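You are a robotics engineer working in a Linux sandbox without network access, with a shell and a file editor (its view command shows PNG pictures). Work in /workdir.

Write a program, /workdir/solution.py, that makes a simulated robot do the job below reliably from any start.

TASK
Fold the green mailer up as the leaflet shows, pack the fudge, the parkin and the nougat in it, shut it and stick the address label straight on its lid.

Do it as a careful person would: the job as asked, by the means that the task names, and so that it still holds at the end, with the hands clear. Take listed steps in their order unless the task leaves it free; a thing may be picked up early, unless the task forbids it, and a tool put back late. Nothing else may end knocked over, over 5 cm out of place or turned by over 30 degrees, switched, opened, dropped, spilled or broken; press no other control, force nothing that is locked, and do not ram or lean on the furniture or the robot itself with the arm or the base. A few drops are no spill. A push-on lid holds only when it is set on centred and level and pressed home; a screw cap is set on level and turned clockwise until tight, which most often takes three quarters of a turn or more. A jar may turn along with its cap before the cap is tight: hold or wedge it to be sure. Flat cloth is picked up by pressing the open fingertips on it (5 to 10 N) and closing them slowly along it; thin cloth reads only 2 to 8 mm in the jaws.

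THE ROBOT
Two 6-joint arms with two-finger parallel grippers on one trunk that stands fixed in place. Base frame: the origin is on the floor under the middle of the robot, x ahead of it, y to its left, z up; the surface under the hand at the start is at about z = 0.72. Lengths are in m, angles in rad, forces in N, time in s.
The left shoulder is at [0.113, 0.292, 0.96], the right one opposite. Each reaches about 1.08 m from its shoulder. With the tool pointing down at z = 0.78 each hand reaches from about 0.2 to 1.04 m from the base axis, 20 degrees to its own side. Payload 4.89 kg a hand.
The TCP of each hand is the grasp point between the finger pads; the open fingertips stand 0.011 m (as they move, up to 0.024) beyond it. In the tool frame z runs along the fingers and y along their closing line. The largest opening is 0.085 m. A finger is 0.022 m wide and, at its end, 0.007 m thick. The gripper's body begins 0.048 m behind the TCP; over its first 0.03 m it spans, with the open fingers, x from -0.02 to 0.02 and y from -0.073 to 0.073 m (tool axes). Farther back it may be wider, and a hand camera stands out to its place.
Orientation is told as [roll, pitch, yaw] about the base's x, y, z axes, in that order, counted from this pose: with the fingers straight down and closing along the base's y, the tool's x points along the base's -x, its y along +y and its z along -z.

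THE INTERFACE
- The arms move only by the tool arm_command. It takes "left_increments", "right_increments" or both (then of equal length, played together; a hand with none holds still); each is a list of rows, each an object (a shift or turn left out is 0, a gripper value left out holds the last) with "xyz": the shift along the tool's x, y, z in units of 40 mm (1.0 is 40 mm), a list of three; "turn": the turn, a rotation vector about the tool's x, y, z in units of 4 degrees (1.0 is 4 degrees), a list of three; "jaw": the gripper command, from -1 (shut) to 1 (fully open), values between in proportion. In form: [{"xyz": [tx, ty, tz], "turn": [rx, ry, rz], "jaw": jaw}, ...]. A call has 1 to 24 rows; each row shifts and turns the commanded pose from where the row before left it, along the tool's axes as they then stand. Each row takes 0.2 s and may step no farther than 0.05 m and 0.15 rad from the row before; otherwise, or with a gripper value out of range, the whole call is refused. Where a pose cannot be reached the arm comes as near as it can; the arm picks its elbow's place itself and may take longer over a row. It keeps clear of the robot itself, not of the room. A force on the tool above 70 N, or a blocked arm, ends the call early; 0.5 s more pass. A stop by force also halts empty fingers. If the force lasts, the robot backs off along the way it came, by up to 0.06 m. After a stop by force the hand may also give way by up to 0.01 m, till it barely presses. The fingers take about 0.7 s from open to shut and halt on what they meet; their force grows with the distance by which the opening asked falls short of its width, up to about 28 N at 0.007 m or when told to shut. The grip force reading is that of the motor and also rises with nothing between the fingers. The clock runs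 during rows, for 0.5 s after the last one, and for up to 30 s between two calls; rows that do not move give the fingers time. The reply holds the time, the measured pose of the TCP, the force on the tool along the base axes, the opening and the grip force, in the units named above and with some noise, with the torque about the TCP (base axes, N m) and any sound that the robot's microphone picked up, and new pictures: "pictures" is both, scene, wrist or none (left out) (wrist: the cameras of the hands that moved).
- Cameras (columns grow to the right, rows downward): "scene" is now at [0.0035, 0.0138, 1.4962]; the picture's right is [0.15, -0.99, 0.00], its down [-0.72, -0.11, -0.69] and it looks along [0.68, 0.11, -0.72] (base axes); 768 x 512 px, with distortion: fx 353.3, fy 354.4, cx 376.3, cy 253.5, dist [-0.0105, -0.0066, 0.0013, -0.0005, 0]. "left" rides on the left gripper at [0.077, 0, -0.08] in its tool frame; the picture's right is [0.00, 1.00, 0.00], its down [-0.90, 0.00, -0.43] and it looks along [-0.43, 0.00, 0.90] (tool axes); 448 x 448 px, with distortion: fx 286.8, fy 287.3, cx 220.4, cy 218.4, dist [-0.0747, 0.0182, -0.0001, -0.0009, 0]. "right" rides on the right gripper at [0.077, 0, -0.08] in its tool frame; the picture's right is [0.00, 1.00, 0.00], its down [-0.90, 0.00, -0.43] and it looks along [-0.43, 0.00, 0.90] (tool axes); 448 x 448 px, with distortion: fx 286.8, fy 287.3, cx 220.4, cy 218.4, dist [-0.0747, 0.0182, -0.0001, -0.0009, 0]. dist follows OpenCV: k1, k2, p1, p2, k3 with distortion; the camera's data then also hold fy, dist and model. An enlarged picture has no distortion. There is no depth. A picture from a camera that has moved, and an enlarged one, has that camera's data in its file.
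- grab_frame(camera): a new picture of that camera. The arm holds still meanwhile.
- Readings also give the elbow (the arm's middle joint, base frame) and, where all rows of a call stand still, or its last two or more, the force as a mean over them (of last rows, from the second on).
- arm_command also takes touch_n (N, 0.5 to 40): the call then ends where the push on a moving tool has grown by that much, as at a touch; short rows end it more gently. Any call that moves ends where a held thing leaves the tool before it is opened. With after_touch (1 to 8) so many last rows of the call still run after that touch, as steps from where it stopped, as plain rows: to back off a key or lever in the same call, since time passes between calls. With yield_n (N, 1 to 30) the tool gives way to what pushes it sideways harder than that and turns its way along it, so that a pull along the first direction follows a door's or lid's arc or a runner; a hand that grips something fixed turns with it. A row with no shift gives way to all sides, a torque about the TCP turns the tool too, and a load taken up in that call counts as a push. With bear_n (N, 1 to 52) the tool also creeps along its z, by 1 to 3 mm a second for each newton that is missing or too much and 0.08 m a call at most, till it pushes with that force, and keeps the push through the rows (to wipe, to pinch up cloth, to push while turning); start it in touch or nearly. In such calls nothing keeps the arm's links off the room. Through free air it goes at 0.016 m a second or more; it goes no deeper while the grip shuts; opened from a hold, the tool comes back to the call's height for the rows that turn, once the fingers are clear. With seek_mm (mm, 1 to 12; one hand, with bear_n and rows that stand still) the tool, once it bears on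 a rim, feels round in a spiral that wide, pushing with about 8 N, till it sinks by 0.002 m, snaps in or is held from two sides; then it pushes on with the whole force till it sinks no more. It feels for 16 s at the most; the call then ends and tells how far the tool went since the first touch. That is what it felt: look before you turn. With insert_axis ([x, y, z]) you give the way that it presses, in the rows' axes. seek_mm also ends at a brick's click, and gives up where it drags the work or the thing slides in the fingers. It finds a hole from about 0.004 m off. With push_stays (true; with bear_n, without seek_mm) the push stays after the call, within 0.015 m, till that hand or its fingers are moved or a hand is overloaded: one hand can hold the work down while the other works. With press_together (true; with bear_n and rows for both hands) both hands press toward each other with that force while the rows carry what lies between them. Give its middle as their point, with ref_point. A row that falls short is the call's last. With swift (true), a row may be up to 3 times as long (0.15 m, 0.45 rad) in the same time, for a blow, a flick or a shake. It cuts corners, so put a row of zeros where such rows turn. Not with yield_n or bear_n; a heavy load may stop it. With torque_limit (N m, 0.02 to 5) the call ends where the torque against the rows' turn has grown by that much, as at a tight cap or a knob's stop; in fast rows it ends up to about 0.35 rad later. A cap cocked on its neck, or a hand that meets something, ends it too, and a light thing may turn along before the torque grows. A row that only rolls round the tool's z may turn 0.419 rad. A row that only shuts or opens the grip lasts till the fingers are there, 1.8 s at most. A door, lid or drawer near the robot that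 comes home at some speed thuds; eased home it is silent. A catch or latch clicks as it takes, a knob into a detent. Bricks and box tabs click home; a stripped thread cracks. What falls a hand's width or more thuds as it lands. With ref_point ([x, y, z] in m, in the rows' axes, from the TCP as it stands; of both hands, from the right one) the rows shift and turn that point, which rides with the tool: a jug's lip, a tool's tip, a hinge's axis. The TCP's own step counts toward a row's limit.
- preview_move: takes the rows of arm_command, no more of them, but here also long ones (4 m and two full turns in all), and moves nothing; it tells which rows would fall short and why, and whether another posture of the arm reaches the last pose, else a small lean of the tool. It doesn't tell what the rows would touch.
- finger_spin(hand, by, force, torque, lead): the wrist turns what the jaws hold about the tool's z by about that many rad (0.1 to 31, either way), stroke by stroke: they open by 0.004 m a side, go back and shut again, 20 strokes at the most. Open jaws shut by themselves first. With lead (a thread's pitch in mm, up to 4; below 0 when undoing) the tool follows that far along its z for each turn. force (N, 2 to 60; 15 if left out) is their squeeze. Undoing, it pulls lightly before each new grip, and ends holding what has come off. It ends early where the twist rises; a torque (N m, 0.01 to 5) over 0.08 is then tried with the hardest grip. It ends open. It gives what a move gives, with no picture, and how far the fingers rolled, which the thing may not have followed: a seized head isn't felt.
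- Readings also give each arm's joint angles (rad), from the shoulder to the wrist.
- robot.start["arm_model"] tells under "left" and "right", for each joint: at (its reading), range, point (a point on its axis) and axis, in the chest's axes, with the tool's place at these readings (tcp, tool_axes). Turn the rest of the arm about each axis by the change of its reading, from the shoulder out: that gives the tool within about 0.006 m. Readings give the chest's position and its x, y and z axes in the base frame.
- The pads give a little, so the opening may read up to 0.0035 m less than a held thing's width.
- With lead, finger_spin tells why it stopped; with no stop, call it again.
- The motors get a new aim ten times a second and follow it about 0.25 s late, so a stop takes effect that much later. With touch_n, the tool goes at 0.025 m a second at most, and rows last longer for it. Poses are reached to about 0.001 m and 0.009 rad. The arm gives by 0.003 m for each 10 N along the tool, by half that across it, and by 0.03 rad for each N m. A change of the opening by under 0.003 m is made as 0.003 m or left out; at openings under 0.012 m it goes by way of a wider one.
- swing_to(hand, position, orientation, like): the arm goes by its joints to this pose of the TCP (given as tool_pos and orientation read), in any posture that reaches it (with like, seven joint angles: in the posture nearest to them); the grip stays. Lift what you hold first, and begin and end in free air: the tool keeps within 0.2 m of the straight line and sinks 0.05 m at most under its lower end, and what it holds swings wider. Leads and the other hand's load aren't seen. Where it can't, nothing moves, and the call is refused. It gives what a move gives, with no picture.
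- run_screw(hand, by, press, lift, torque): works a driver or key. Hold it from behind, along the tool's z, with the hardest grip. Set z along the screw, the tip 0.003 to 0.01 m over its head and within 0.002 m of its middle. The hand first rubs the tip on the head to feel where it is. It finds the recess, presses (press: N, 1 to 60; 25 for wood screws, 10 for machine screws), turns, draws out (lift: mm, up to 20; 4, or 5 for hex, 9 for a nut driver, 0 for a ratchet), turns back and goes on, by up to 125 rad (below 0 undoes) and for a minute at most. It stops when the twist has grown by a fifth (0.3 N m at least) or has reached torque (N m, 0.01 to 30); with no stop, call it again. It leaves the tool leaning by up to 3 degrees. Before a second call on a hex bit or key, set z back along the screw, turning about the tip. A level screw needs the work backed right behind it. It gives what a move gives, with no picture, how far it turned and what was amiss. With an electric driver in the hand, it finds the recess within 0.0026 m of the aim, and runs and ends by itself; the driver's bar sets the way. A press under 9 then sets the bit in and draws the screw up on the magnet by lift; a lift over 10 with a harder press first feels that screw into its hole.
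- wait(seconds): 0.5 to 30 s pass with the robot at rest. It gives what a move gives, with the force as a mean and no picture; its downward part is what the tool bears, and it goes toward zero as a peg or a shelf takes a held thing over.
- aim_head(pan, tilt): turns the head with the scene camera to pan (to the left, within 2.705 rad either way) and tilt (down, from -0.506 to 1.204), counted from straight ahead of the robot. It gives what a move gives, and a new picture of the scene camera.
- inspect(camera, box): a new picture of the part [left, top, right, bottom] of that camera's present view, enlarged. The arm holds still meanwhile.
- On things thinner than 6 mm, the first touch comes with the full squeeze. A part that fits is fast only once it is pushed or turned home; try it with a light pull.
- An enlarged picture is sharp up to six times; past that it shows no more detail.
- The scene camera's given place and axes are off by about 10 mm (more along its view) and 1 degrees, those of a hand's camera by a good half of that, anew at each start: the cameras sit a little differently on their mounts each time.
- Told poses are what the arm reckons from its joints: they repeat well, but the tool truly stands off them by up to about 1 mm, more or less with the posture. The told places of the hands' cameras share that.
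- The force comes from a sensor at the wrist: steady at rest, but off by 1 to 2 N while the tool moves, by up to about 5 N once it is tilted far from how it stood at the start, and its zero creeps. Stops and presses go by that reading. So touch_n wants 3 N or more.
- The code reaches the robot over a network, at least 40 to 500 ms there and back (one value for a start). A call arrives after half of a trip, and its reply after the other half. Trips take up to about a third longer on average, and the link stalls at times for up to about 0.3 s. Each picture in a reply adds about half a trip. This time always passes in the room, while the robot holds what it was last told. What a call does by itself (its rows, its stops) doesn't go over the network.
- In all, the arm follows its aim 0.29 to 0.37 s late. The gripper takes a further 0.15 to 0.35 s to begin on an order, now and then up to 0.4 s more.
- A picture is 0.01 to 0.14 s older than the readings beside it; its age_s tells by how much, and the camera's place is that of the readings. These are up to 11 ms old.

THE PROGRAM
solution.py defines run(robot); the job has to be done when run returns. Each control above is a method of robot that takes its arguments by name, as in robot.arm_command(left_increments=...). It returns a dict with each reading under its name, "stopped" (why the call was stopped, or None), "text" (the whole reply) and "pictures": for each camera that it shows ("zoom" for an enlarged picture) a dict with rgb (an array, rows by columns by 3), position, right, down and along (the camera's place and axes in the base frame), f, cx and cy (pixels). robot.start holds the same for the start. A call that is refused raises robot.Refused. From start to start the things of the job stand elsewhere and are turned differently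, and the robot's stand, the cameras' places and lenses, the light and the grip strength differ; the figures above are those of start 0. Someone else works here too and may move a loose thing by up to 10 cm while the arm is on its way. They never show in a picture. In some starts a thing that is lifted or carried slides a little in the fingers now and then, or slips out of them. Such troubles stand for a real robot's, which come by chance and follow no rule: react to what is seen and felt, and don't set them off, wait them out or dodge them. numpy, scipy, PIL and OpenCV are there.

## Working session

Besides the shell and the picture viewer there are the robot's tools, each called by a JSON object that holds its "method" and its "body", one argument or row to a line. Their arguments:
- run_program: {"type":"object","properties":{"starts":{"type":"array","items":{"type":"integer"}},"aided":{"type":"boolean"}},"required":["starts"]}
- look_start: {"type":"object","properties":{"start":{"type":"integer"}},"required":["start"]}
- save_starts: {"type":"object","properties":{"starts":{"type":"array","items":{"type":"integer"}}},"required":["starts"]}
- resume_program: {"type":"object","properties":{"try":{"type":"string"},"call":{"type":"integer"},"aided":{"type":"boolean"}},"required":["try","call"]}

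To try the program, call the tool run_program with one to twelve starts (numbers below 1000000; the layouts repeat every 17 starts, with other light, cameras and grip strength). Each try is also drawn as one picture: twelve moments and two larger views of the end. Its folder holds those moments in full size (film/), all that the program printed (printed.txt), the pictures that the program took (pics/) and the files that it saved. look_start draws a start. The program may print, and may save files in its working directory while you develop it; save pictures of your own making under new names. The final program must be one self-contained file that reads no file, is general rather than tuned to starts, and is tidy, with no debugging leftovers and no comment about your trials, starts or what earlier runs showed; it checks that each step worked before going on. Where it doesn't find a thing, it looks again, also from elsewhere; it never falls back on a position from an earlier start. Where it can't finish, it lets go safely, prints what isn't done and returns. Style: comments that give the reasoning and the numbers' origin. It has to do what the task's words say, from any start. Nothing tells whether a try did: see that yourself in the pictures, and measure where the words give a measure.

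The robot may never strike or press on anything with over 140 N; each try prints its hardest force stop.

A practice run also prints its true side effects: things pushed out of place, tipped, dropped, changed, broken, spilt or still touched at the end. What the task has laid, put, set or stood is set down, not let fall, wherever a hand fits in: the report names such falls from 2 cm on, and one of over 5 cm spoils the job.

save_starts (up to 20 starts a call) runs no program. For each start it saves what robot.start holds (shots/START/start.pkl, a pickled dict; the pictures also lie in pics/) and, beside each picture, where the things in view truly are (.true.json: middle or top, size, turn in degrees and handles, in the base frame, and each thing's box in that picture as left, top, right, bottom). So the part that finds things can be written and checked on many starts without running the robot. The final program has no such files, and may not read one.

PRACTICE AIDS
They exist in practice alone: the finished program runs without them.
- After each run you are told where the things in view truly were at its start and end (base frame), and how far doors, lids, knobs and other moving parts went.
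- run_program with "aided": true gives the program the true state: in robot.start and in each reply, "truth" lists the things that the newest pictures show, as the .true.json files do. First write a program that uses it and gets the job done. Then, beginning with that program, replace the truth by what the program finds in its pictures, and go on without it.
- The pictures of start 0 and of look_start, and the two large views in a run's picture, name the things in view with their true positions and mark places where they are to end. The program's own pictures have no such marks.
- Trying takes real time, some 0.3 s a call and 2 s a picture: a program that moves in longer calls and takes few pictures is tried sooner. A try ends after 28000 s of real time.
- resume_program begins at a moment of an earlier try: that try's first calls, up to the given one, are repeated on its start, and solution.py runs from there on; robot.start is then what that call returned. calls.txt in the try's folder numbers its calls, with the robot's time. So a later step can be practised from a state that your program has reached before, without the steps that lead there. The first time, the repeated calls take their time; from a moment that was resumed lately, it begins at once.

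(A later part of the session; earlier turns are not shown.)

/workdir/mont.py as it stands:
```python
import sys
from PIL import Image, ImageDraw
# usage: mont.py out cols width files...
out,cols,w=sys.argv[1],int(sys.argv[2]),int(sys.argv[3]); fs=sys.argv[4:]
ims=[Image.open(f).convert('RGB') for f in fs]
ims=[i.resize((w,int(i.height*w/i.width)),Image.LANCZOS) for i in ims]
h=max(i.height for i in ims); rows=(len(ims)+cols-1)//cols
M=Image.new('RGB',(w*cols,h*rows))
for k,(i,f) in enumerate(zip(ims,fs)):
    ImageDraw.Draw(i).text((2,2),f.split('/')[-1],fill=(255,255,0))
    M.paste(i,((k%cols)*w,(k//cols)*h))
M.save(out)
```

{"method": "run_program", "body": {
  "starts": [204,205,206,207,208,209,210,211,212,213,214,215],
  "aided": false
}}

```text
start 204: the program ran to its end; ended at 866 s after 419 calls; force stops 0; side effects: none; picture: runs/077_start204/film.png
truly, at the start (base frame, m): green mailer middle [0.65, 0.095, 0.721], turned -128.0 degrees; fudge middle [0.744, 0.534, 0.728], turned 142.0 degrees; green mailer inside top [0.653, 0.093, 0.723], turned -128.0 degrees; parkin middle [0.876, 0.477, 0.728], turned 165.0 degrees; nougat middle [0.885, 0.56, 0.728], turned 175.0 degrees; address label middle [0.806, -0.307, 0.795], turned -115.0 degrees; green mailer right inner wall middle [0.516, -0.078, 0.721], turned to 0.0 degrees (shut 90.0, open 0.0); green mailer right wall top middle [0.54, -0.047, 0.721], turned to 0.0 degrees (shut 90.0, open 0.0); green mailer right outer wall middle [0.564, -0.016, 0.721], turned to 0.0 degrees (shut 90.0, open 0.0); green mailer right back ear middle [0.65, -0.067, 0.721], turned to 0.0 degrees (shut 90.0, open 0.0); green mailer right front ear middle [0.493, 0.054, 0.721], turned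 to -0.0 degrees (shut 90.0, open 0.0); green mailer right lid wing middle [0.735, -0.122, 0.721], turned to 0.0 degrees (shut 90.0, open 0.0); green mailer left front ear middle [0.65, 0.258, 0.721], turned to -0.0 degrees (shut 90.0, open 0.0); green mailer back wall middle [0.73, 0.034, 0.721], turned to -0.0 degrees (shut 90.0, open 0.0); green mailer front wall middle [0.571, 0.157, 0.721], turned to 0.0 degrees (shut 90.0, open 0.0); green mailer lid middle [0.808, -0.027, 0.721], turned to -0.0 degrees (shut 90.0, open 0.0)
truly, at the end (base frame, m): green mailer middle [0.483, 0.003, 0.721], turned -90.0 degrees; address label middle [0.484, -0.016, 0.794], turned -91.0 degrees
truly, parts that move: green mailer right inner wall turns from 90 (shut) to 0 (open) degrees: 0 at the start, 0 to 109.3 on the way, 94.1 at the end; green mailer right wall top turns from 90 (shut) to 0 (open) degrees: 0 at the start, 0 to 98.4 on the way, 85.3 at the end; green mailer right outer wall turns from 90 (shut) to 0 (open) degrees: 0 at the start, 0 to 90.3 on the way, 89.6 at the end; green mailer right back ear turns from 90 (shut) to 0 (open) degrees: 0 at the start, -0.8 to 147.1 on the way, 89.6 at the end; green mailer right front ear turns from 90 (shut) to 0 (open) degrees: -0 at the start, -8.4 to 144.7 on the way, 89.6 at the end; green mailer right lid wing turns from 90 (shut) to 0 (open) degrees: 0 at the start, 0 to 162.3 on the way, 96.1 at the end; green mailer left front ear turns from 90 (shut) to 0 (open) degrees: -0 at the start, -8.4 to 144.9 on the way, 89.6 at the end; green mailer back wall turns from 90 (shut) to 0 (open) degrees: -0 at the start, -0 to 140.3 on the way, 90.6 at the end

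start 205: the program ran to its end; ended at 844 s after 418 calls; force stops 0; side effects: none; picture: runs/077_start205/film.png
truly, at the start (base frame, m): green mailer middle [0.591, 0.23, 0.721], turned 142.0 degrees; fudge middle [0.977, 0.325, 0.728], turned -167.0 degrees; green mailer inside top [0.588, 0.226, 0.723], turned 142.0 degrees; parkin middle [0.944, 0.507, 0.728], turned 41.0 degrees; nougat middle [0.79, 0.374, 0.728], turned -149.0 degrees; address label middle [0.805, -0.281, 0.795], turned -122.0 degrees; green mailer left lid wing middle [0.562, -0.002, 0.721], turned to 0.0 degrees (shut 90.0, open 0.0); green mailer left back ear middle [0.631, 0.072, 0.721], turned to 0.0 degrees (shut 90.0, open 0.0); green mailer lid middle [0.468, 0.072, 0.721], turned to 0.0 degrees (shut 90.0, open 0.0); green mailer tuck flap middle [0.41, -0.003, 0.721], turned to -0.0 degrees (shut 90.0, open 0.0); green mailer right front ear middle [0.55, 0.387, 0.721], turned to -0.0 degrees (shut 90.0, open 0.0); green mailer back wall middle [0.529, 0.15, 0.721], turned to -0.0 degrees (shut 90.0, open 0.0); green mailer left outer wall middle [0.701, 0.144, 0.721], turned to 0.0 degrees (shut 90.0, open 0.0); green mailer left wall top middle [0.733, 0.119, 0.721], turned to 0.0 degrees (shut 90.0, open 0.0); green mailer left inner wall middle [0.764, 0.095, 0.721], turned to 0.0 degrees (shut 90.0, open 0.0); green mailer right wall top middle [0.449, 0.34, 0.721], turned to 0.0 degrees (shut 90.0, open 0.0)
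truly, at the end (base frame, m): green mailer middle [0.479, 0.008, 0.721], turned -91.0 degrees; address label middle [0.481, -0.009, 0.794], turned -91.0 degrees
truly, parts that move: green mailer left lid wing turns from 90 (shut) to 0 (open) degrees: 0 at the start, 0 to 160.7 on the way, 95.6 at the end; green mailer left back ear turns from 90 (shut) to 0 (open) degrees: 0 at the start, -8.1 to 143.4 on the way, 89.6 at the end; green mailer lid turns from 90 (shut) to 0 (open) degrees: 0 at the start, -2.5 to 91.5 on the way, 91.5 at the end; green mailer tuck flap turns from 90 (shut) to 0 (open) degrees: -0 at the start, -0.1 to 107.9 on the way, 88.1 at the end; green mailer right front ear turns from 90 (shut) to 0 (open) degrees: -0 at the start, -13 to 148.6 on the way, 89.6 at the end; green mailer back wall turns from 90 (shut) to 0 (open) degrees: -0 at the start, -0 to 139.9 on the way, 90.6 at the end; green mailer left outer wall turns from 90 (shut) to 0 (open) degrees: 0 at the start, -0.1 to 90.3 on the way, 89.7 at the end; green mailer left wall top turns from 90 (shut) to 0 (open) degrees: 0 at the start, 0 to 99.8 on the way, 81.5 at the end

start 206: the program ran to its end; ended at 880 s after 419 calls; force stops 0; side effects: none; picture: runs/077_start206/film.png
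truly, at the start (base frame, m): green mailer middle [0.684, 0.034, 0.721], turned 61.0 degrees; fudge middle [0.587, 0.421, 0.728], turned -67.0 degrees; green mailer inside top [0.68, 0.036, 0.723], turned 61.0 degrees; parkin middle [0.748, 0.395, 0.728], turned 92.0 degrees; nougat middle [0.901, 0.27, 0.728], turned 143.0 degrees; address label middle [0.837, -0.301, 0.795], turned -115.0 degrees; green mailer left inner wall middle [0.579, -0.159, 0.721], turned to 0.0 degrees (shut 90.0, open 0.0); green mailer left wall top middle [0.598, -0.124, 0.721], turned to 0.0 degrees (shut 90.0, open 0.0); green mailer left outer wall middle [0.617, -0.089, 0.721], turned to 0.0 degrees (shut 90.0, open 0.0); green mailer left back ear middle [0.535, -0.032, 0.721], turned to 0.0 degrees (shut 90.0, open 0.0); green mailer left front ear middle [0.709, -0.127, 0.721], turned to -0.0 degrees (shut 90.0, open 0.0); green mailer right lid wing middle [0.566, 0.234, 0.721], turned to 0.0 degrees (shut 90.0, open 0.0); green mailer left lid wing middle [0.451, 0.025, 0.721], turned to 0.0 degrees (shut 90.0, open 0.0); green mailer back wall middle [0.596, 0.082, 0.721], turned to -0.0 degrees (shut 90.0, open 0.0); green mailer right back ear middle [0.659, 0.194, 0.721], turned to 0.0 degrees (shut 90.0, open 0.0); green mailer front wall middle [0.772, -0.014, 0.721], turned to 0.0 degrees (shut 90.0, open 0.0)
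truly, at the end (base frame, m): green mailer middle [0.482, 0.003, 0.721], turned -91.0 degrees; address label middle [0.484, -0.013, 0.794], turned -91.0 degrees
truly, parts that move: green mailer left inner wall turns from 90 (shut) to 0 (open) degrees: 0 at the start, 0 to 109.9 on the way, 96.3 at the end; green mailer left wall top turns from 90 (shut) to 0 (open) degrees: 0 at the start, 0 to 99.8 on the way, 83.1 at the end; green mailer left outer wall turns from 90 (shut) to 0 (open) degrees: 0 at the start, -0.1 to 90.3 on the way, 89.7 at the end; green mailer left back ear turns from 90 (shut) to 0 (open) degrees: 0 at the start, -9.5 to 142.4 on the way, 89.6 at the end; green mailer left front ear turns from 90 (shut) to 0 (open) degrees: -0 at the start, -11.5 to 143.4 on the way, 89.6 at the end; green mailer right lid wing turns from 90 (shut) to 0 (open) degrees: 0 at the start, 0 to 164.7 on the way, 97.8 at the end; green mailer left lid wing turns from 90 (shut) to 0 (open) degrees: 0 at the start, 0 to 160.5 on the way, 95.5 at the end; green mailer back wall turns from 90 (shut) to 0 (open) degrees: -0 at the start, -0 to 140.6 on the way, 90.6 at the end

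start 207: the program ran to its end; ended at 899 s after 451 calls; force stops 0; side effects: none; picture: runs/077_start207/film.png
truly, at the start (base frame, m): green mailer middle [0.637, 0.134, 0.721], turned 127.0 degrees; fudge middle [0.734, 0.418, 0.728], turned -176.0 degrees; green mailer inside top [0.634, 0.132, 0.723], turned 127.0 degrees; parkin middle [0.857, 0.217, 0.728], turned -87.0 degrees; nougat middle [0.798, 0.533, 0.728], turned -154.0 degrees; address label middle [0.625, -0.342, 0.795], turned -127.0 degrees; green mailer left lid wing middle [0.551, -0.082, 0.721], turned to 0.0 degrees (shut 90.0, open 0.0); green mailer left back ear middle [0.636, -0.028, 0.721], turned to 0.0 degrees (shut 90.0, open 0.0); green mailer lid middle [0.479, 0.013, 0.721], turned to -0.0 degrees (shut 90.0, open 0.0); green mailer tuck flap middle [0.403, -0.044, 0.721], turned to -0.0 degrees (shut 90.0, open 0.0); green mailer back wall middle [0.557, 0.073, 0.721], turned to -0.0 degrees (shut 90.0, open 0.0); green mailer right inner wall middle [0.504, 0.309, 0.721], turned to 0.0 degrees (shut 90.0, open 0.0); green mailer right front ear middle [0.638, 0.297, 0.721], turned to -0.0 degrees (shut 90.0, open 0.0); green mailer right wall top middle [0.528, 0.277, 0.721], turned to 0.0 degrees (shut 90.0, open 0.0); green mailer right outer wall middle [0.552, 0.246, 0.721], turned to 0.0 degrees (shut 90.0, open 0.0); green mailer left outer wall middle [0.722, 0.023, 0.721], turned to 0.0 degrees (shut 90.0, open 0.0)
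truly, at the end (base frame, m): green mailer middle [0.484, 0.056, 0.721], turned -97.0 degrees; address label middle [0.483, 0.038, 0.794], turned -98.0 degrees; label feeder middle [0.655, -0.364, 0.757], turned -127.0 degrees
truly, parts that move: green mailer left lid wing turns from 90 (shut) to 0 (open) degrees: 0 at the start, 0 to 162.2 on the way, 96.5 at the end; green mailer left back ear turns from 90 (shut) to 0 (open) degrees: 0 at the start, -8.7 to 143.6 on the way, 89.6 at the end; green mailer lid turns from 90 (shut) to 0 (open) degrees: -0 at the start, -2.6 to 91.5 on the way, 91.5 at the end; green mailer tuck flap turns from 90 (shut) to 0 (open) degrees: -0 at the start, -0 to 110.1 on the way, 88.9 at the end; green mailer back wall turns from 90 (shut) to 0 (open) degrees: -0 at the start, -0 to 140.2 on the way, 90.6 at the end; green mailer right inner wall turns from 90 (shut) to 0 (open) degrees: 0 at the start, 0 to 110.5 on the way, 100.4 at the end; green mailer right front ear turns from 90 (shut) to 0 (open) degrees: -0 at the start, -12 to 147.1 on the way, 89.6 at the end; green mailer right wall top turns from 90 (shut) to 0 (open) degrees: 0 at the start, 0 to 80.1 on the way, 78.9 at the end

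start 208: the program ran to its end; ended at 975 s after 474 calls; force stops 0; side effects: none; picture: runs/077_start208/film.png
truly, at the start (base frame, m): green mailer middle [0.669, -0.073, 0.721], turned -178.0 degrees; fudge middle [0.725, 0.219, 0.728], turned -57.0 degrees; green mailer inside top [0.67, -0.077, 0.723], turned -178.0 degrees; parkin middle [0.956, 0.102, 0.728], turned 69.0 degrees; nougat middle [0.851, 0.148, 0.728], turned -84.0 degrees; address label middle [0.717, -0.502, 0.795], turned -61.0 degrees; green mailer right lid wing middle [0.557, -0.278, 0.721], turned to 0.0 degrees (shut 90.0, open 0.0); green mailer right back ear middle [0.544, -0.177, 0.721], turned to 0.0 degrees (shut 90.0, open 0.0); green mailer lid middle [0.677, -0.273, 0.721], turned to -0.0 degrees (shut 90.0, open 0.0); green mailer right front ear middle [0.537, 0.021, 0.721], turned to -0.0 degrees (shut 90.0, open 0.0); green mailer back wall middle [0.673, -0.174, 0.721], turned to -0.0 degrees (shut 90.0, open 0.0); green mailer front wall middle [0.666, 0.027, 0.721], turned to 0.0 degrees (shut 90.0, open 0.0); green mailer tuck flap middle [0.68, -0.368, 0.721], turned to -0.0 degrees (shut 90.0, open 0.0); green mailer right outer wall middle [0.529, -0.079, 0.721], turned to 0.0 degrees (shut 90.0, open 0.0); green mailer right wall top middle [0.49, -0.08, 0.721], turned to 0.0 degrees (shut 90.0, open 0.0); green mailer right inner wall middle [0.45, -0.082, 0.721], turned to 0.0 degrees (shut 90.0, open 0.0)
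truly, at the end (base frame, m): green mailer middle [0.482, 0.005, 0.721], turned -90.0 degrees; address label middle [0.483, -0.011, 0.794], turned -90.0 degrees
truly, parts that move: green mailer right lid wing turns from 90 (shut) to 0 (open) degrees: 0 at the start, 0 to 161.6 on the way, 95.8 at the end; green mailer right back ear turns from 90 (shut) to 0 (open) degrees: 0 at the start, -0.8 to 145.8 on the way, 89.6 at the end; green mailer lid turns from 90 (shut) to 0 (open) degrees: -0 at the start, -2.3 to 91.5 on the way, 91.5 at the end; green mailer right front ear turns from 90 (shut) to 0 (open) degrees: -0 at the start, -10.9 to 146.4 on the way, 89.6 at the end; green mailer back wall turns from 90 (shut) to 0 (open) degrees: -0 at the start, -0 to 140.6 on the way, 90.6 at the end; green mailer front wall turns from 90 (shut) to 0 (open) degrees: 0 at the start, 0 to 140.3 on the way, 89.4 at the end; green mailer tuck flap turns from 90 (shut) to 0 (open) degrees: -0 at the start, -0.2 to 108.3 on the way, 88.1 at the end; green mailer right outer wall turns from 90 (shut) to 0 (open) degrees: 0 at the start, 0 to 90.3 on the way, 89.7 at the end

start 209: the program ran to its end; ended at 1089 s after 494 calls; force stops 0; side effects: none; picture: runs/077_start209/film.png
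truly, at the start (base frame, m): green mailer middle [0.822, -0.105, 0.721], turned 100.0 degrees; fudge middle [0.54, 0.13, 0.728], turned 91.0 degrees; green mailer inside top [0.818, -0.106, 0.723], turned 100.0 degrees; parkin middle [0.801, 0.267, 0.728], turned 141.0 degrees; nougat middle [0.652, 0.203, 0.728], turned -138.0 degrees; address label middle [0.763, -0.472, 0.795], turned -52.0 degrees; green mailer left lid wing middle [0.645, -0.256, 0.721], turned to 0.0 degrees (shut 90.0, open 0.0); green mailer lid middle [0.626, -0.138, 0.721], turned to -0.0 degrees (shut 90.0, open 0.0); green mailer tuck flap middle [0.532, -0.154, 0.721], turned to -0.0 degrees (shut 90.0, open 0.0); green mailer left back ear middle [0.746, -0.249, 0.721], turned to 0.0 degrees (shut 90.0, open 0.0); green mailer right lid wing middle [0.605, -0.021, 0.721], turned to 0.0 degrees (shut 90.0, open 0.0); green mailer back wall middle [0.723, -0.122, 0.721], turned to -0.0 degrees (shut 90.0, open 0.0); green mailer right back ear middle [0.703, 0.005, 0.721], turned to 0.0 degrees (shut 90.0, open 0.0); green mailer right inner wall middle [0.786, 0.111, 0.721], turned to 0.0 degrees (shut 90.0, open 0.0); green mailer right wall top middle [0.792, 0.072, 0.721], turned to 0.0 degrees (shut 90.0, open 0.0); green mailer right outer wall middle [0.799, 0.033, 0.721], turned to 0.0 degrees (shut 90.0, open 0.0)
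truly, at the end (base frame, m): green mailer middle [0.482, 0.004, 0.721], turned -89.0 degrees; address label middle [0.482, -0.014, 0.794], turned -89.0 degrees
truly, parts that move: green mailer left lid wing turns from 90 (shut) to 0 (open) degrees: 0 at the start, 0 to 163.3 on the way, 96.7 at the end; green mailer lid turns from 90 (shut) to 0 (open) degrees: -0 at the start, -2.6 to 91.5 on the way, 91.5 at the end; green mailer tuck flap turns from 90 (shut) to 0 (open) degrees: -0 at the start, -0 to 110.5 on the way, 88.1 at the end; green mailer left back ear turns from 90 (shut) to 0 (open) degrees: 0 at the start, -9.9 to 145.3 on the way, 89.6 at the end; green mailer right lid wing turns from 90 (shut) to 0 (open) degrees: 0 at the start, 0 to 161.7 on the way, 96.3 at the end; green mailer back wall turns from 90 (shut) to 0 (open) degrees: -0 at the start, -0 to 140.7 on the way, 90.6 at the end; green mailer right back ear turns from 90 (shut) to 0 (open) degrees: 0 at the start, -0.8 to 147.3 on the way, 89.6 at the end; green mailer right inner wall turns from 90 (shut) to 0 (open) degrees: 0 at the start, 0 to 109.3 on the way, 96.1 at the end

start 210: the program ran to its end; ended at 874 s after 419 calls; force stops 0; side effects: none; picture: runs/077_start210/film.png
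truly, at the start (base frame, m): green mailer middle [0.613, 0.027, 0.721], turned 59.0 degrees; fudge middle [0.707, 0.342, 0.728], turned 169.0 degrees; green mailer inside top [0.609, 0.029, 0.723], turned 59.0 degrees; parkin middle [0.7, 0.5, 0.728], turned -179.0 degrees; nougat middle [0.849, 0.387, 0.728], turned 131.0 degrees; address label middle [0.631, -0.26, 0.795], turned -119.0 degrees; green mailer left front ear middle [0.632, -0.134, 0.721], turned to -0.0 degrees (shut 90.0, open 0.0); green mailer left outer wall middle [0.541, -0.093, 0.721], turned to 0.0 degrees (shut 90.0, open 0.0); green mailer left wall top middle [0.52, -0.127, 0.721], turned to 0.0 degrees (shut 90.0, open 0.0); green mailer front wall middle [0.699, -0.024, 0.721], turned to 0.0 degrees (shut 90.0, open 0.0); green mailer left inner wall middle [0.5, -0.161, 0.721], turned to 0.0 degrees (shut 90.0, open 0.0); green mailer right lid wing middle [0.502, 0.232, 0.721], turned to 0.0 degrees (shut 90.0, open 0.0); label feeder middle [0.664, -0.277, 0.757], turned -119.0 degrees; green mailer left back ear middle [0.461, -0.033, 0.721], turned to 0.0 degrees (shut 90.0, open 0.0); green mailer right back ear middle [0.594, 0.188, 0.721], turned to 0.0 degrees (shut 90.0, open 0.0); green mailer right inner wall middle [0.725, 0.215, 0.721], turned to 0.0 degrees (shut 90.0, open 0.0)
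truly, at the end (base frame, m): green mailer middle [0.487, 0.085, 0.721], turned -103.0 degrees; address label middle [0.485, 0.067, 0.794], turned -103.0 degrees; green mailer left wall top middle [0.509, 0.183, 0.795], turned to 82.9 degrees (shut 90.0, open 0.0); green mailer left front ear middle [0.475, 0.19, 0.757], turned to 89.6 degrees (shut 90.0, open 0.0)
truly, parts that move: green mailer left front ear turns from 90 (shut) to 0 (open) degrees: -0 at the start, -11.4 to 143.7 on the way, 89.6 at the end; green mailer left outer wall turns from 90 (shut) to 0 (open) degrees: 0 at the start, -0.1 to 90.3 on the way, 89.7 at the end; green mailer left wall top turns from 90 (shut) to 0 (open) degrees: 0 at the start, 0 to 99.7 on the way, 82.9 at the end; green mailer front wall turns from 90 (shut) to 0 (open) degrees: 0 at the start, 0 to 140.5 on the way, 89.4 at the end; green mailer left inner wall turns from 90 (shut) to 0 (open) degrees: 0 at the start, 0 to 109.7 on the way, 96.5 at the end; green mailer right lid wing turns from 90 (shut) to 0 (open) degrees: 0 at the start, 0 to 162.4 on the way, 96.1 at the end; green mailer left back ear turns from 90 (shut) to 0 (open) degrees: 0 at the start, -9.2 to 144.8 on the way, 89.6 at the end; green mailer right back ear turns from 90 (shut) to 0 (open) degrees: 0 at the start, -0.7 to 148.1 on the way, 89.6 at the end

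start 211: the program ran to its end; ended at 1064 s after 437 calls; force stops 0; side effects: none; picture: runs/077_start211/film.png
truly, at the start (base frame, m): green mailer middle [0.679, -0.105, 0.721], turned 64.0 degrees; fudge middle [0.812, 0.266, 0.728], turned 82.0 degrees; green mailer inside top [0.675, -0.103, 0.723], turned 64.0 degrees; parkin middle [0.91, 0.312, 0.728], turned -86.0 degrees; nougat middle [0.912, 0.149, 0.728], turned -83.0 degrees; address label middle [0.849, -0.454, 0.795], turned -97.0 degrees; green mailer left wall top middle [0.599, -0.266, 0.721], turned to 0.0 degrees (shut 90.0, open 0.0); green mailer left inner wall middle [0.582, -0.301, 0.721], turned to 0.0 degrees (shut 90.0, open 0.0); green mailer left back ear middle [0.533, -0.176, 0.721], turned to 0.0 degrees (shut 90.0, open 0.0); green mailer left outer wall middle [0.617, -0.23, 0.721], turned to 0.0 degrees (shut 90.0, open 0.0); green mailer left lid wing middle [0.447, -0.123, 0.721], turned to 0.0 degrees (shut 90.0, open 0.0); green mailer left front ear middle [0.711, -0.264, 0.721], turned to -0.0 degrees (shut 90.0, open 0.0); green mailer back wall middle [0.589, -0.06, 0.721], turned to -0.0 degrees (shut 90.0, open 0.0); green mailer lid middle [0.5, -0.016, 0.721], turned to -0.0 degrees (shut 90.0, open 0.0); green mailer front wall middle [0.769, -0.149, 0.721], turned to 0.0 degrees (shut 90.0, open 0.0); green mailer tuck flap middle [0.415, 0.026, 0.721], turned to -0.0 degrees (shut 90.0, open 0.0)
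truly, at the end (base frame, m): green mailer middle [0.483, 0.003, 0.721], turned -90.0 degrees; address label middle [0.485, -0.014, 0.794], turned -90.0 degrees
truly, parts that move: green mailer left wall top turns from 90 (shut) to 0 (open) degrees: 0 at the start, 0 to 99.8 on the way, 83.6 at the end; green mailer left inner wall turns from 90 (shut) to 0 (open) degrees: 0 at the start, 0 to 108.4 on the way, 95.8 at the end; green mailer left back ear turns from 90 (shut) to 0 (open) degrees: 0 at the start, -9.3 to 145.8 on the way, 89.6 at the end; green mailer left outer wall turns from 90 (shut) to 0 (open) degrees: 0 at the start, -0.1 to 90.3 on the way, 89.7 at the end; green mailer left lid wing turns from 90 (shut) to 0 (open) degrees: 0 at the start, 0 to 162.6 on the way, 96.8 at the end; green mailer left front ear turns from 90 (shut) to 0 (open) degrees: -0 at the start, -10.7 to 143 on the way, 89.6 at the end; green mailer back wall turns from 90 (shut) to 0 (open) degrees: -0 at the start, -0 to 140.5 on the way, 90.6 at the end; green mailer lid turns from 90 (shut) to 0 (open) degrees: -0 at the start, -2.6 to 91.5 on the way, 91.5 at the end

start 212: the program ran to its end; ended at 894 s after 459 calls; force stops 0; side effects: none; picture: runs/077_start212/film.png
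truly, at the start (base frame, m): green mailer middle [0.67, -0.096, 0.721], turned 131.0 degrees; fudge middle [0.534, 0.347, 0.728], turned 170.0 degrees; green mailer inside top [0.667, -0.099, 0.723], turned 131.0 degrees; parkin middle [0.776, 0.218, 0.728], turned 2.0 degrees; nougat middle [0.712, 0.418, 0.728], turned 78.0 degrees; address label middle [0.717, -0.42, 0.795], turned -96.0 degrees; green mailer left back ear middle [0.681, -0.258, 0.721], turned to 0.0 degrees (shut 90.0, open 0.0); green mailer left lid wing middle [0.599, -0.318, 0.721], turned to 0.0 degrees (shut 90.0, open 0.0); green mailer left outer wall middle [0.763, -0.201, 0.721], turned to 0.0 degrees (shut 90.0, open 0.0); green mailer back wall middle [0.594, -0.163, 0.721], turned to -0.0 degrees (shut 90.0, open 0.0); label feeder middle [0.753, -0.424, 0.757], turned -96.0 degrees; green mailer left wall top middle [0.789, -0.231, 0.721], turned to 0.0 degrees (shut 90.0, open 0.0); green mailer left inner wall middle [0.815, -0.261, 0.721], turned to 0.0 degrees (shut 90.0, open 0.0); green mailer lid middle [0.52, -0.228, 0.721], turned to -0.0 degrees (shut 90.0, open 0.0); green mailer left front ear middle [0.83, -0.128, 0.721], turned to -0.0 degrees (shut 90.0, open 0.0); green mailer tuck flap middle [0.449, -0.291, 0.721], turned to -0.0 degrees (shut 90.0, open 0.0)
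truly, at the end (base frame, m): green mailer middle [0.481, 0.004, 0.721], turned -90.0 degrees; address label middle [0.484, -0.013, 0.794], turned -89.0 degrees
truly, parts that move: green mailer left back ear turns from 90 (shut) to 0 (open) degrees: 0 at the start, -9.1 to 143.8 on the way, 89.6 at the end; green mailer left lid wing turns from 90 (shut) to 0 (open) degrees: 0 at the start, 0 to 160.3 on the way, 94.8 at the end; green mailer left outer wall turns from 90 (shut) to 0 (open) degrees: 0 at the start, -0.1 to 90.3 on the way, 89.7 at the end; green mailer back wall turns from 90 (shut) to 0 (open) degrees: -0 at the start, -0 to 140.4 on the way, 90.6 at the end; green mailer left wall top turns from 90 (shut) to 0 (open) degrees: 0 at the start, 0 to 99.8 on the way, 81 at the end; green mailer left inner wall turns from 90 (shut) to 0 (open) degrees: 0 at the start, 0 to 109.1 on the way, 98.3 at the end; green mailer lid turns from 90 (shut) to 0 (open) degrees: -0 at the start, -2.4 to 91.5 on the way, 91.5 at the end; green mailer left front ear turns from 90 (shut) to 0 (open) degrees: -0 at the start, -12.8 to 144.1 on the way, 89.6 at the end

start 213: the program ran to its end; ended at 958 s after 442 calls; force stops 0; side effects: none; picture: runs/077_start213/film.png
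truly, at the start (base frame, m): green mailer middle [0.701, 0.139, 0.721], turned 161.0 degrees; fudge middle [0.681, 0.388, 0.728], turned 142.0 degrees; green mailer inside top [0.699, 0.135, 0.723], turned 161.0 degrees; parkin middle [0.721, 0.535, 0.728], turned 2.0 degrees; nougat middle [0.832, 0.443, 0.728], turned -60.0 degrees; address label middle [0.855, -0.322, 0.795], turned -119.0 degrees; green mailer lid middle [0.635, -0.05, 0.721], turned to -0.0 degrees (shut 90.0, open 0.0); green mailer tuck flap middle [0.604, -0.14, 0.721], turned to -0.0 degrees (shut 90.0, open 0.0); green mailer left lid wing middle [0.748, -0.089, 0.721], turned to 0.0 degrees (shut 90.0, open 0.0); green mailer back wall middle [0.668, 0.044, 0.721], turned to -0.0 degrees (shut 90.0, open 0.0); green mailer right lid wing middle [0.522, -0.011, 0.721], turned to 0.0 degrees (shut 90.0, open 0.0); green mailer left back ear middle [0.79, 0.003, 0.721], turned to 0.0 degrees (shut 90.0, open 0.0); green mailer right front ear middle [0.611, 0.275, 0.721], turned to -0.0 degrees (shut 90.0, open 0.0); green mailer right inner wall middle [0.494, 0.211, 0.721], turned to 0.0 degrees (shut 90.0, open 0.0); green mailer right back ear middle [0.546, 0.087, 0.721], turned to 0.0 degrees (shut 90.0, open 0.0); green mailer right wall top middle [0.531, 0.198, 0.721], turned to 0.0 degrees (shut 90.0, open 0.0)
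truly, at the end (base frame, m): green mailer middle [0.485, 0.001, 0.721], turned -90.0 degrees; address label middle [0.485, -0.017, 0.794], turned -89.0 degrees
truly, parts that move: green mailer lid turns from 90 (shut) to 0 (open) degrees: -0 at the start, -0.7 to 91.5 on the way, 91.5 at the end; green mailer tuck flap turns from 90 (shut) to 0 (open) degrees: -0 at the start, -0 to 113.9 on the way, 88.1 at the end; green mailer left lid wing turns from 90 (shut) to 0 (open) degrees: 0 at the start, 0 to 162.3 on the way, 96.2 at the end; green mailer back wall turns from 90 (shut) to 0 (open) degrees: -0 at the start, -0 to 139.9 on the way, 90.6 at the end; green mailer right lid wing turns from 90 (shut) to 0 (open) degrees: 0 at the start, 0 to 162.5 on the way, 96.6 at the end; green mailer left back ear turns from 90 (shut) to 0 (open) degrees: 0 at the start, -8.1 to 145.2 on the way, 89.6 at the end; green mailer right front ear turns from 90 (shut) to 0 (open) degrees: -0 at the start, -11.1 to 145 on the way, 89.6 at the end; green mailer right inner wall turns from 90 (shut) to 0 (open) degrees: 0 at the start, 0 to 109.4 on the way, 95.2 at the end

start 214: the program ran to its end; ended at 728 s after 327 calls; force stops 0; side effects: none; picture: runs/077_start214/film.png
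truly, at the start (base frame, m): green mailer middle [0.725, -0.116, 0.721], turned -1.0 degrees; fudge middle [0.934, 0.023, 0.728], turned 6.0 degrees; green mailer inside top [0.725, -0.112, 0.723], turned -1.0 degrees; parkin middle [0.958, 0.163, 0.728], turned -121.0 degrees; nougat middle [0.903, 0.399, 0.728], turned -135.0 degrees; address label middle [0.729, -0.435, 0.795], turned -129.0 degrees; green mailer tuck flap middle [0.732, 0.179, 0.721], turned to -0.0 degrees (shut 90.0, open 0.0); label feeder middle [0.758, -0.458, 0.757], turned -129.0 degrees; green mailer left lid wing middle [0.61, 0.087, 0.721], turned to 0.0 degrees (shut 90.0, open 0.0); green mailer lid middle [0.73, 0.084, 0.721], turned to -0.0 degrees (shut 90.0, open 0.0); green mailer front wall middle [0.722, -0.216, 0.721], turned to 0.0 degrees (shut 90.0, open 0.0); green mailer left front ear middle [0.594, -0.212, 0.721], turned to -0.0 degrees (shut 90.0, open 0.0); green mailer right front ear middle [0.851, -0.218, 0.721], turned to -0.0 degrees (shut 90.0, open 0.0); green mailer left back ear middle [0.599, -0.014, 0.721], turned to 0.0 degrees (shut 90.0, open 0.0); green mailer back wall middle [0.727, -0.015, 0.721], turned to -0.0 degrees (shut 90.0, open 0.0); green mailer right lid wing middle [0.849, 0.081, 0.721], turned to 0.0 degrees (shut 90.0, open 0.0)
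truly, at the end (base frame, m): green mailer middle [0.484, 0.037, 0.721], turned -84.0 degrees; fudge middle [0.781, 0.33, 0.728], turned 24.0 degrees; green mailer inside top [0.488, 0.038, 0.723], turned -84.0 degrees; parkin middle [0.641, 0.331, 0.728], turned -125.0 degrees; nougat middle [0.903, 0.399, 0.728], turned -135.0 degrees; address label middle [0.729, -0.435, 0.795], turned -129.0 degrees; green mailer left inner wall middle [0.459, 0.255, 0.722], turned to -0.0 degrees (shut 90.0, open 0.0); green mailer left lid wing middle [0.527, 0.162, 0.857], turned to -0.3 degrees (shut 90.0, open 0.0); green mailer left wall top middle [0.464, 0.216, 0.722], turned to 0.6 degrees (shut 90.0, open 0.0)
truly, parts that move: green mailer tuck flap turns from 90 (shut) to 0 (open) degrees: -0 at the start, -0 to 4.5 on the way, 0.9 at the end; green mailer left lid wing turns from 90 (shut) to 0 (open) degrees: 0 at the start, -0.3 to 0.2 on the way, -0.3 at the end; green mailer lid turns from 90 (shut) to 0 (open) degrees: -0 at the start, -0 to 28.5 on the way, 10.6 at the end; green mailer front wall turns from 90 (shut) to 0 (open) degrees: 0 at the start, 0 to 141.1 on the way, 90.1 at the end; green mailer left front ear turns from 90 (shut) to 0 (open) degrees: -0 at the start, -12.5 to 144 on the way, 80.8 at the end; green mailer right front ear turns from 90 (shut) to 0 (open) degrees: -0 at the start, -12.5 to 145.6 on the way, 89.6 at the end; green mailer left back ear turns from 90 (shut) to 0 (open) degrees: 0 at the start, -9.4 to 146 on the way, 85.5 at the end; green mailer back wall turns from 90 (shut) to 0 (open) degrees: -0 at the start, -0 to 140.5 on the way, 88.3 at the end
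Stopped: a side wall does not lock.  Not done: the left side, packing the fudge, packing the parkin, packing the nougat, the left wing, the right wing, the tuck, shutting the lid, the label.

start 215: the program ran to its end; ended at 921 s after 457 calls; force stops 1, the hardest at 70 N; side effects: none; picture: runs/077_start215/film.png
truly, at the start (base frame, m): green mailer middle [0.473, 0.053, 0.721], turned -151.0 degrees; fudge middle [0.538, 0.366, 0.728], turned 111.0 degrees; green mailer inside top [0.475, 0.049, 0.723], turned -151.0 degrees; parkin middle [0.814, 0.197, 0.728], turned 99.0 degrees; nougat middle [0.702, 0.399, 0.728], turned 104.0 degrees; address label middle [0.745, -0.392, 0.795], turned -62.0 degrees; green mailer lid middle [0.57, -0.121, 0.721], turned to -0.0 degrees (shut 90.0, open 0.0); green mailer back wall middle [0.522, -0.035, 0.721], turned to -0.0 degrees (shut 90.0, open 0.0); green mailer right lid wing middle [0.466, -0.18, 0.721], turned to 0.0 degrees (shut 90.0, open 0.0); green mailer tuck flap middle [0.617, -0.204, 0.721], turned to -0.0 degrees (shut 90.0, open 0.0); green mailer left lid wing middle [0.674, -0.063, 0.721], turned to 0.0 degrees (shut 90.0, open 0.0); green mailer right back ear middle [0.409, -0.097, 0.721], turned to 0.0 degrees (shut 90.0, open 0.0); green mailer left back ear middle [0.633, 0.029, 0.721], turned to 0.0 degrees (shut 90.0, open 0.0); green mailer left front ear middle [0.537, 0.202, 0.721], turned to -0.0 degrees (shut 90.0, open 0.0); green mailer left inner wall middle [0.664, 0.16, 0.721], turned to 0.0 degrees (shut 90.0, open 0.0); green mailer left wall top middle [0.63, 0.141, 0.721], turned to 0.0 degrees (shut 90.0, open 0.0)
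truly, at the end (base frame, m): green mailer middle [0.483, 0.005, 0.721], turned -90.0 degrees; address label middle [0.483, -0.012, 0.794], turned -91.0 degrees
truly, parts that move: green mailer lid turns from 90 (shut) to 0 (open) degrees: -0 at the start, -2.5 to 91.5 on the way, 91.5 at the end; green mailer back wall turns from 90 (shut) to 0 (open) degrees: -0 at the start, -0 to 140.3 on the way, 90.6 at the end; green mailer right lid wing turns from 90 (shut) to 0 (open) degrees: 0 at the start, 0 to 162.7 on the way, 96.8 at the end; green mailer tuck flap turns from 90 (shut) to 0 (open) degrees: -0 at the start, -0 to 110.3 on the way, 88.1 at the end; green mailer left lid wing turns from 90 (shut) to 0 (open) degrees: 0 at the start, 0 to 161.3 on the way, 95.8 at the end; green mailer right back ear turns from 90 (shut) to 0 (open) degrees: 0 at the start, -0.7 to 147.9 on the way, 89.6 at the end; green mailer left back ear turns from 90 (shut) to 0 (open) degrees: 0 at the start, -9 to 144.6 on the way, 89.6 at the end; green mailer left front ear turns from 90 (shut) to 0 (open) degrees: -0 at the start, -14 to 143.3 on the way, 89.6 at the end
```

```bash
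cd /workdir; ls runs/077_start214 runs/077_start214/pics | head -90; cat runs/077_start214/printed.txt; tail -n 135 runs/077_start214/calls.txt | cut -c1-150
```

```text
runs/077_start214:
calls.txt
film
film.png
pics
printed.txt
solution.py

runs/077_start214/pics:
000_left.json
000_left.png
000_right.json
000_right.png
000_scene.json
000_scene.png
002_scene.json
002_scene.png
003_zoom.json
003_zoom.png
006_left.json
006_left.png
009_left.json
009_left.png
011_left.json
011_left.png
015_right.json
015_right.png
019_right.json
019_right.png
021_right.json
021_right.png
024_zoom.json
024_zoom.png
025_scene.json
025_scene.png
026_scene.json
026_scene.png
027_zoom.json
027_zoom.png
028_scene.json
028_scene.png
029_zoom.json
029_zoom.png
030_scene.json
030_scene.png
031_zoom.json
031_zoom.png
032_scene.json
032_scene.png
033_scene.json
033_scene.png
034_scene.json
034_scene.png
046_zoom.json
046_zoom.png
047_scene.json
047_scene.png
048_zoom.json
048_zoom.png
049_scene.json
049_scene.png
050_zoom.json
050_zoom.png
051_scene.json
051_scene.png
052_zoom.json
052_zoom.png
053_scene.json
053_scene.png
054_scene.json
054_scene.png
056_left.json
056_left.png
071_zoom.json
071_zoom.png
072_scene.json
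072_scene.png
073_zoom.json
073_zoom.png
074_scene.json
074_scene.png
075_zoom.json
075_zoom.png
076_scene.json
076_scene.png
077_zoom.json
077_zoom.png
078_scene.json
078_scene.png
081_zoom.json
Stopped: a side wall does not lock.  Not done: the left side, packing the fudge, packing the parkin, packing the nougat, the left wing, the right wing, the tuck, shutting the lid, the label.
193 426.0 s arm_command
194 428.5 s arm_command
195 433.8 s arm_command
196 442.6 s wait
197 445.6 s arm_command
198 447.6 s arm_command
199 451.7 s arm_command
200 452.0 s inspect
201 456.1 s arm_command
202 456.4 s inspect
203 461.9 s arm_command
204 464.0 s arm_command
205 465.1 s arm_command
206 466.2 s arm_command
207 466.5 s inspect
208 470.7 s arm_command
209 476.1 s arm_command
210 484.9 s wait
211 487.8 s arm_command
212 490.3 s arm_command
213 495.6 s arm_command
214 504.4 s wait
215 507.3 s arm_command
216 508.5 s arm_command
217 513.5 s arm_command
218 513.8 s inspect
219 518.0 s arm_command
220 518.3 s inspect
221 522.9 s arm_command
222 525.0 s arm_command
223 526.1 s arm_command
224 527.3 s arm_command
225 527.5 s inspect
226 532.0 s arm_command
227 535.9 s arm_command
228 537.2 s arm_command
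229 539.6 s arm_command
230 540.7 s arm_command
231 542.6 s arm_command
232 543.7 s arm_command
233 546.4 s arm_command
234 548.1 s arm_command
235 550.5 s arm_command
236 555.2 s arm_command
237 556.3 s arm_command
238 558.6 s arm_command
239 561.1 s arm_command
240 570.8 s arm_command
241 571.9 s arm_command
242 574.6 s arm_command
243 577.6 s arm_command
244 580.9 s arm_command
245 583.2 s arm_command
246 584.4 s arm_command
247 585.5 s arm_command
248 588.1 s arm_command
249 589.7 s arm_command
250 592.2 s arm_command
251 593.7 s arm_command
252 595.0 s arm_command
253 597.0 s arm_command
254 598.5 s arm_command
255 600.8 s arm_command
256 602.1 s arm_command
257 603.7 s arm_command
258 605.2 s arm_command
259 606.3 s arm_command
260 608.1 s arm_command
261 609.8 s arm_command
262 611.2 s arm_command
263 612.9 s arm_command
264 614.2 s arm_command
265 616.2 s arm_command
266 618.3 s arm_command
267 619.7 s arm_command
268 620.8 s arm_command
269 624.7 s arm_command
270 625.0 s inspect
271 628.9 s arm_command
272 629.2 s inspect
273 630.5 s arm_command
274 631.7 s arm_command
275 635.4 s arm_command
276 635.7 s inspect
277 639.6 s arm_command
278 639.9 s inspect
279 643.5 s arm_command
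280 645.7 s arm_command
281 647.0 s arm_command
282 648.9 s arm_command
283 653.0 s arm_command
284 653.3 s inspect
285 657.3 s arm_command
286 657.6 s inspect
287 658.9 s arm_command
288 660.0 s arm_command
289 663.8 s arm_command
290 664.1 s inspect
291 664.6 s grab_frame
292 665.2 s inspect
293 669.0 s arm_command
294 669.3 s inspect
295 672.9 s arm_command
296 675.0 s arm_command
297 676.3 s arm_command
298 678.3 s arm_command
299 682.4 s arm_command
300 682.7 s inspect
301 686.7 s arm_command
302 687.0 s inspect
303 688.2 s arm_command
304 689.4 s arm_command
305 693.1 s arm_command
306 693.4 s inspect
307 693.9 s grab_frame
308 694.5 s inspect
309 698.3 s arm_command
310 698.6 s inspect
311 702.2 s arm_command
312 704.3 s arm_command
313 705.6 s arm_command
314 707.5 s arm_command
315 711.7 s arm_command
316 712.0 s inspect
317 715.9 s arm_command
318 716.2 s inspect
319 717.5 s arm_command
320 718.7 s arm_command
321 722.4 s arm_command
322 722.7 s inspect
323 723.2 s grab_frame
324 723.9 s inspect
325 725.2 s arm_command
326 726.3 s arm_command
327 727.9 s arm_command
```

View /workdir/runs/077_start214/film.png

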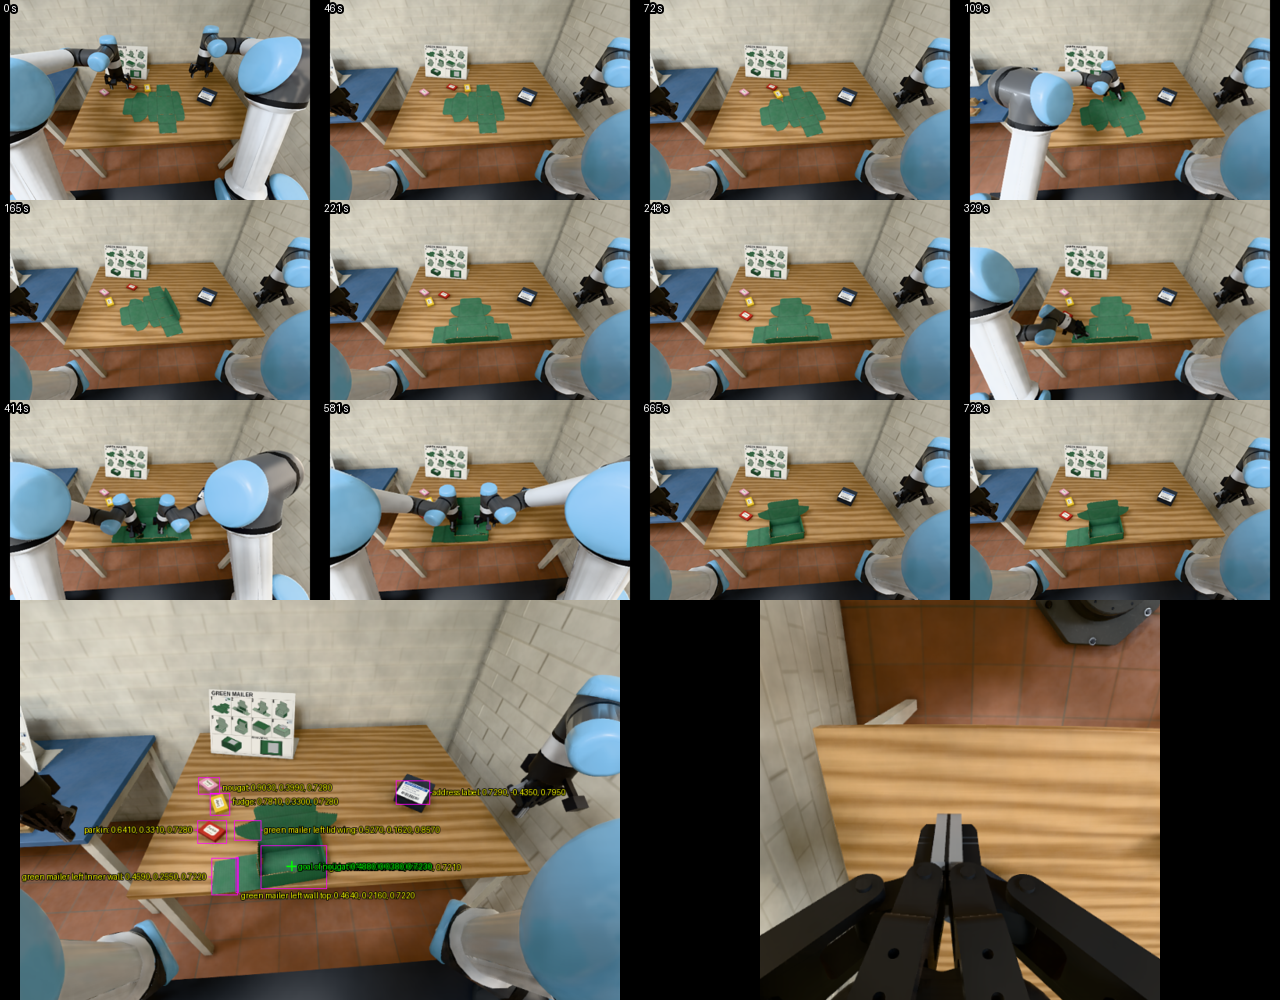

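```bash
cd /workdir; ls runs/077_start214/pics | grep png | tail -n 42 | tr '\n' ' '; P=runs/077_start214/pics; python3 mont.py tmp/a.png 3 520 $P/202_zoom.png $P/218_zoom.png $P/270_zoom.png $P/272_zoom.png $P/276_zoom.png $P/278_zoom.png $P/284_zoom.png $P/286_zoom.png $P/292_zoom.png; sed -n 120,192p runs/077_start214/calls.txt | awk '{printf "%s:%s ", $1, substr($4,1,4)}'; cat tmp/fake.py | head -50
```

```text
141_zoom.png 142_scene.png 144_left.png 157_scene.png 158_zoom.png 159_scene.png 160_zoom.png 162_zoom.png 168_zoom.png 188_zoom.png 190_zoom.png 196_zoom.png 216_zoom.png 218_zoom.png 223_zoom.png 236_zoom.png 238_zoom.png 244_zoom.png 256_zoom.png 258_zoom.png 264_zoom.png 312_zoom.png 314_zoom.png 318_zoom.png 320_zoom.png 327_zoom.png 329_zoom.png 333_zoom.png 334_scene.png 335_zoom.png 337_zoom.png 343_zoom.png 345_zoom.png 349_zoom.png 350_scene.png 351_zoom.png 353_zoom.png 359_zoom.png 361_zoom.png 365_zoom.png 366_scene.png 367_zoom.png 120:grab 121:arm_ 122:arm_ 123:arm_ 124:arm_ 125:arm_ 126:arm_ 127:arm_ 128:arm_ 129:arm_ 130:arm_ 131:grab 132:insp 133:grab 134:insp 135:arm_ 136:insp 137:arm_ 138:arm_ 139:arm_ 140:arm_ 141:insp 142:arm_ 143:arm_ 144:arm_ 145:arm_ 146:arm_ 147:arm_ 148:arm_ 149:arm_ 150:arm_ 151:arm_ 152:arm_ 153:wait 154:arm_ 155:arm_ 156:arm_ 157:arm_ 158:insp 159:arm_ 160:insp 161:arm_ 162:arm_ 163:arm_ 164:arm_ 165:insp 166:arm_ 167:arm_ 168:arm_ 169:arm_ 170:arm_ 171:arm_ 172:arm_ 173:arm_ 174:arm_ 175:arm_ 176:arm_ 177:wait 178:arm_ 179:arm_ 180:arm_ 181:arm_ 182:insp 183:arm_ 184:insp 185:arm_ 186:arm_ 187:arm_ 188:arm_ 189:insp 190:arm_ 191:arm_ 192:wait from clear import *
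import solution,pickle
class FakeArms:
    """records poses instead of moving"""
    def __init__(s): s.aim=dict(PARK); s.path=[]; s.reading={'left_finger_force':0,'right_finger_force':0}
    def go(s,h,*p,**k): s.path+=[(h,q) for q in p]; s.aim[h]=p[-1]
    def travel(s,t,z): [s.go(h,p) for h,p in t.items()]
    def call(s,*a,**k): pass
    def jaws(s,h,o): s.go(h,s.aim[h].jaws(o))
solution.rep=lambda *a,**k:None
def job(x=478,y=0):
    j=Job.__new__(Job); j.arms=FakeArms(); j.box=Frame(vec(x,y,720),-90); j.folds={'front':83,'back':80}; j.height=850; return jTraceback (most recent call last):
  File "/workdir/mont.py", line 5, in <module>
    ims=[Image.open(f).convert('RGB') for f in fs]
         ~~~~~~~~~~^^^
    fp = builtins.open(filename, "rb")
FileNotFoundError: [Errno 2] No such file or directory: 'runs/077_start214/pics/202_zoom.png'
```

View /workdir/tmp/a.png

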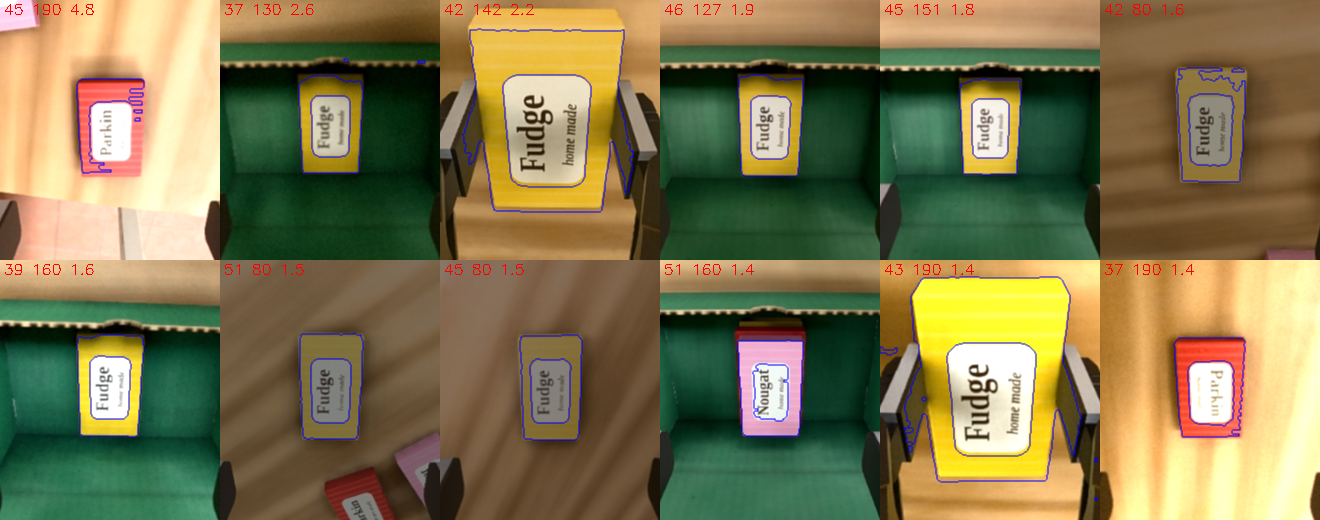

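```bash
cd /workdir; P=runs/077_start214/pics; python3 mont.py tmp/a.png 3 520 $P/162_zoom.png $P/188_zoom.png $P/190_zoom.png $P/216_zoom.png $P/256_zoom.png $P/312_zoom.png $P/314_zoom.png $P/318_zoom.png $P/327_zoom.png
```

```text
(no output)
```

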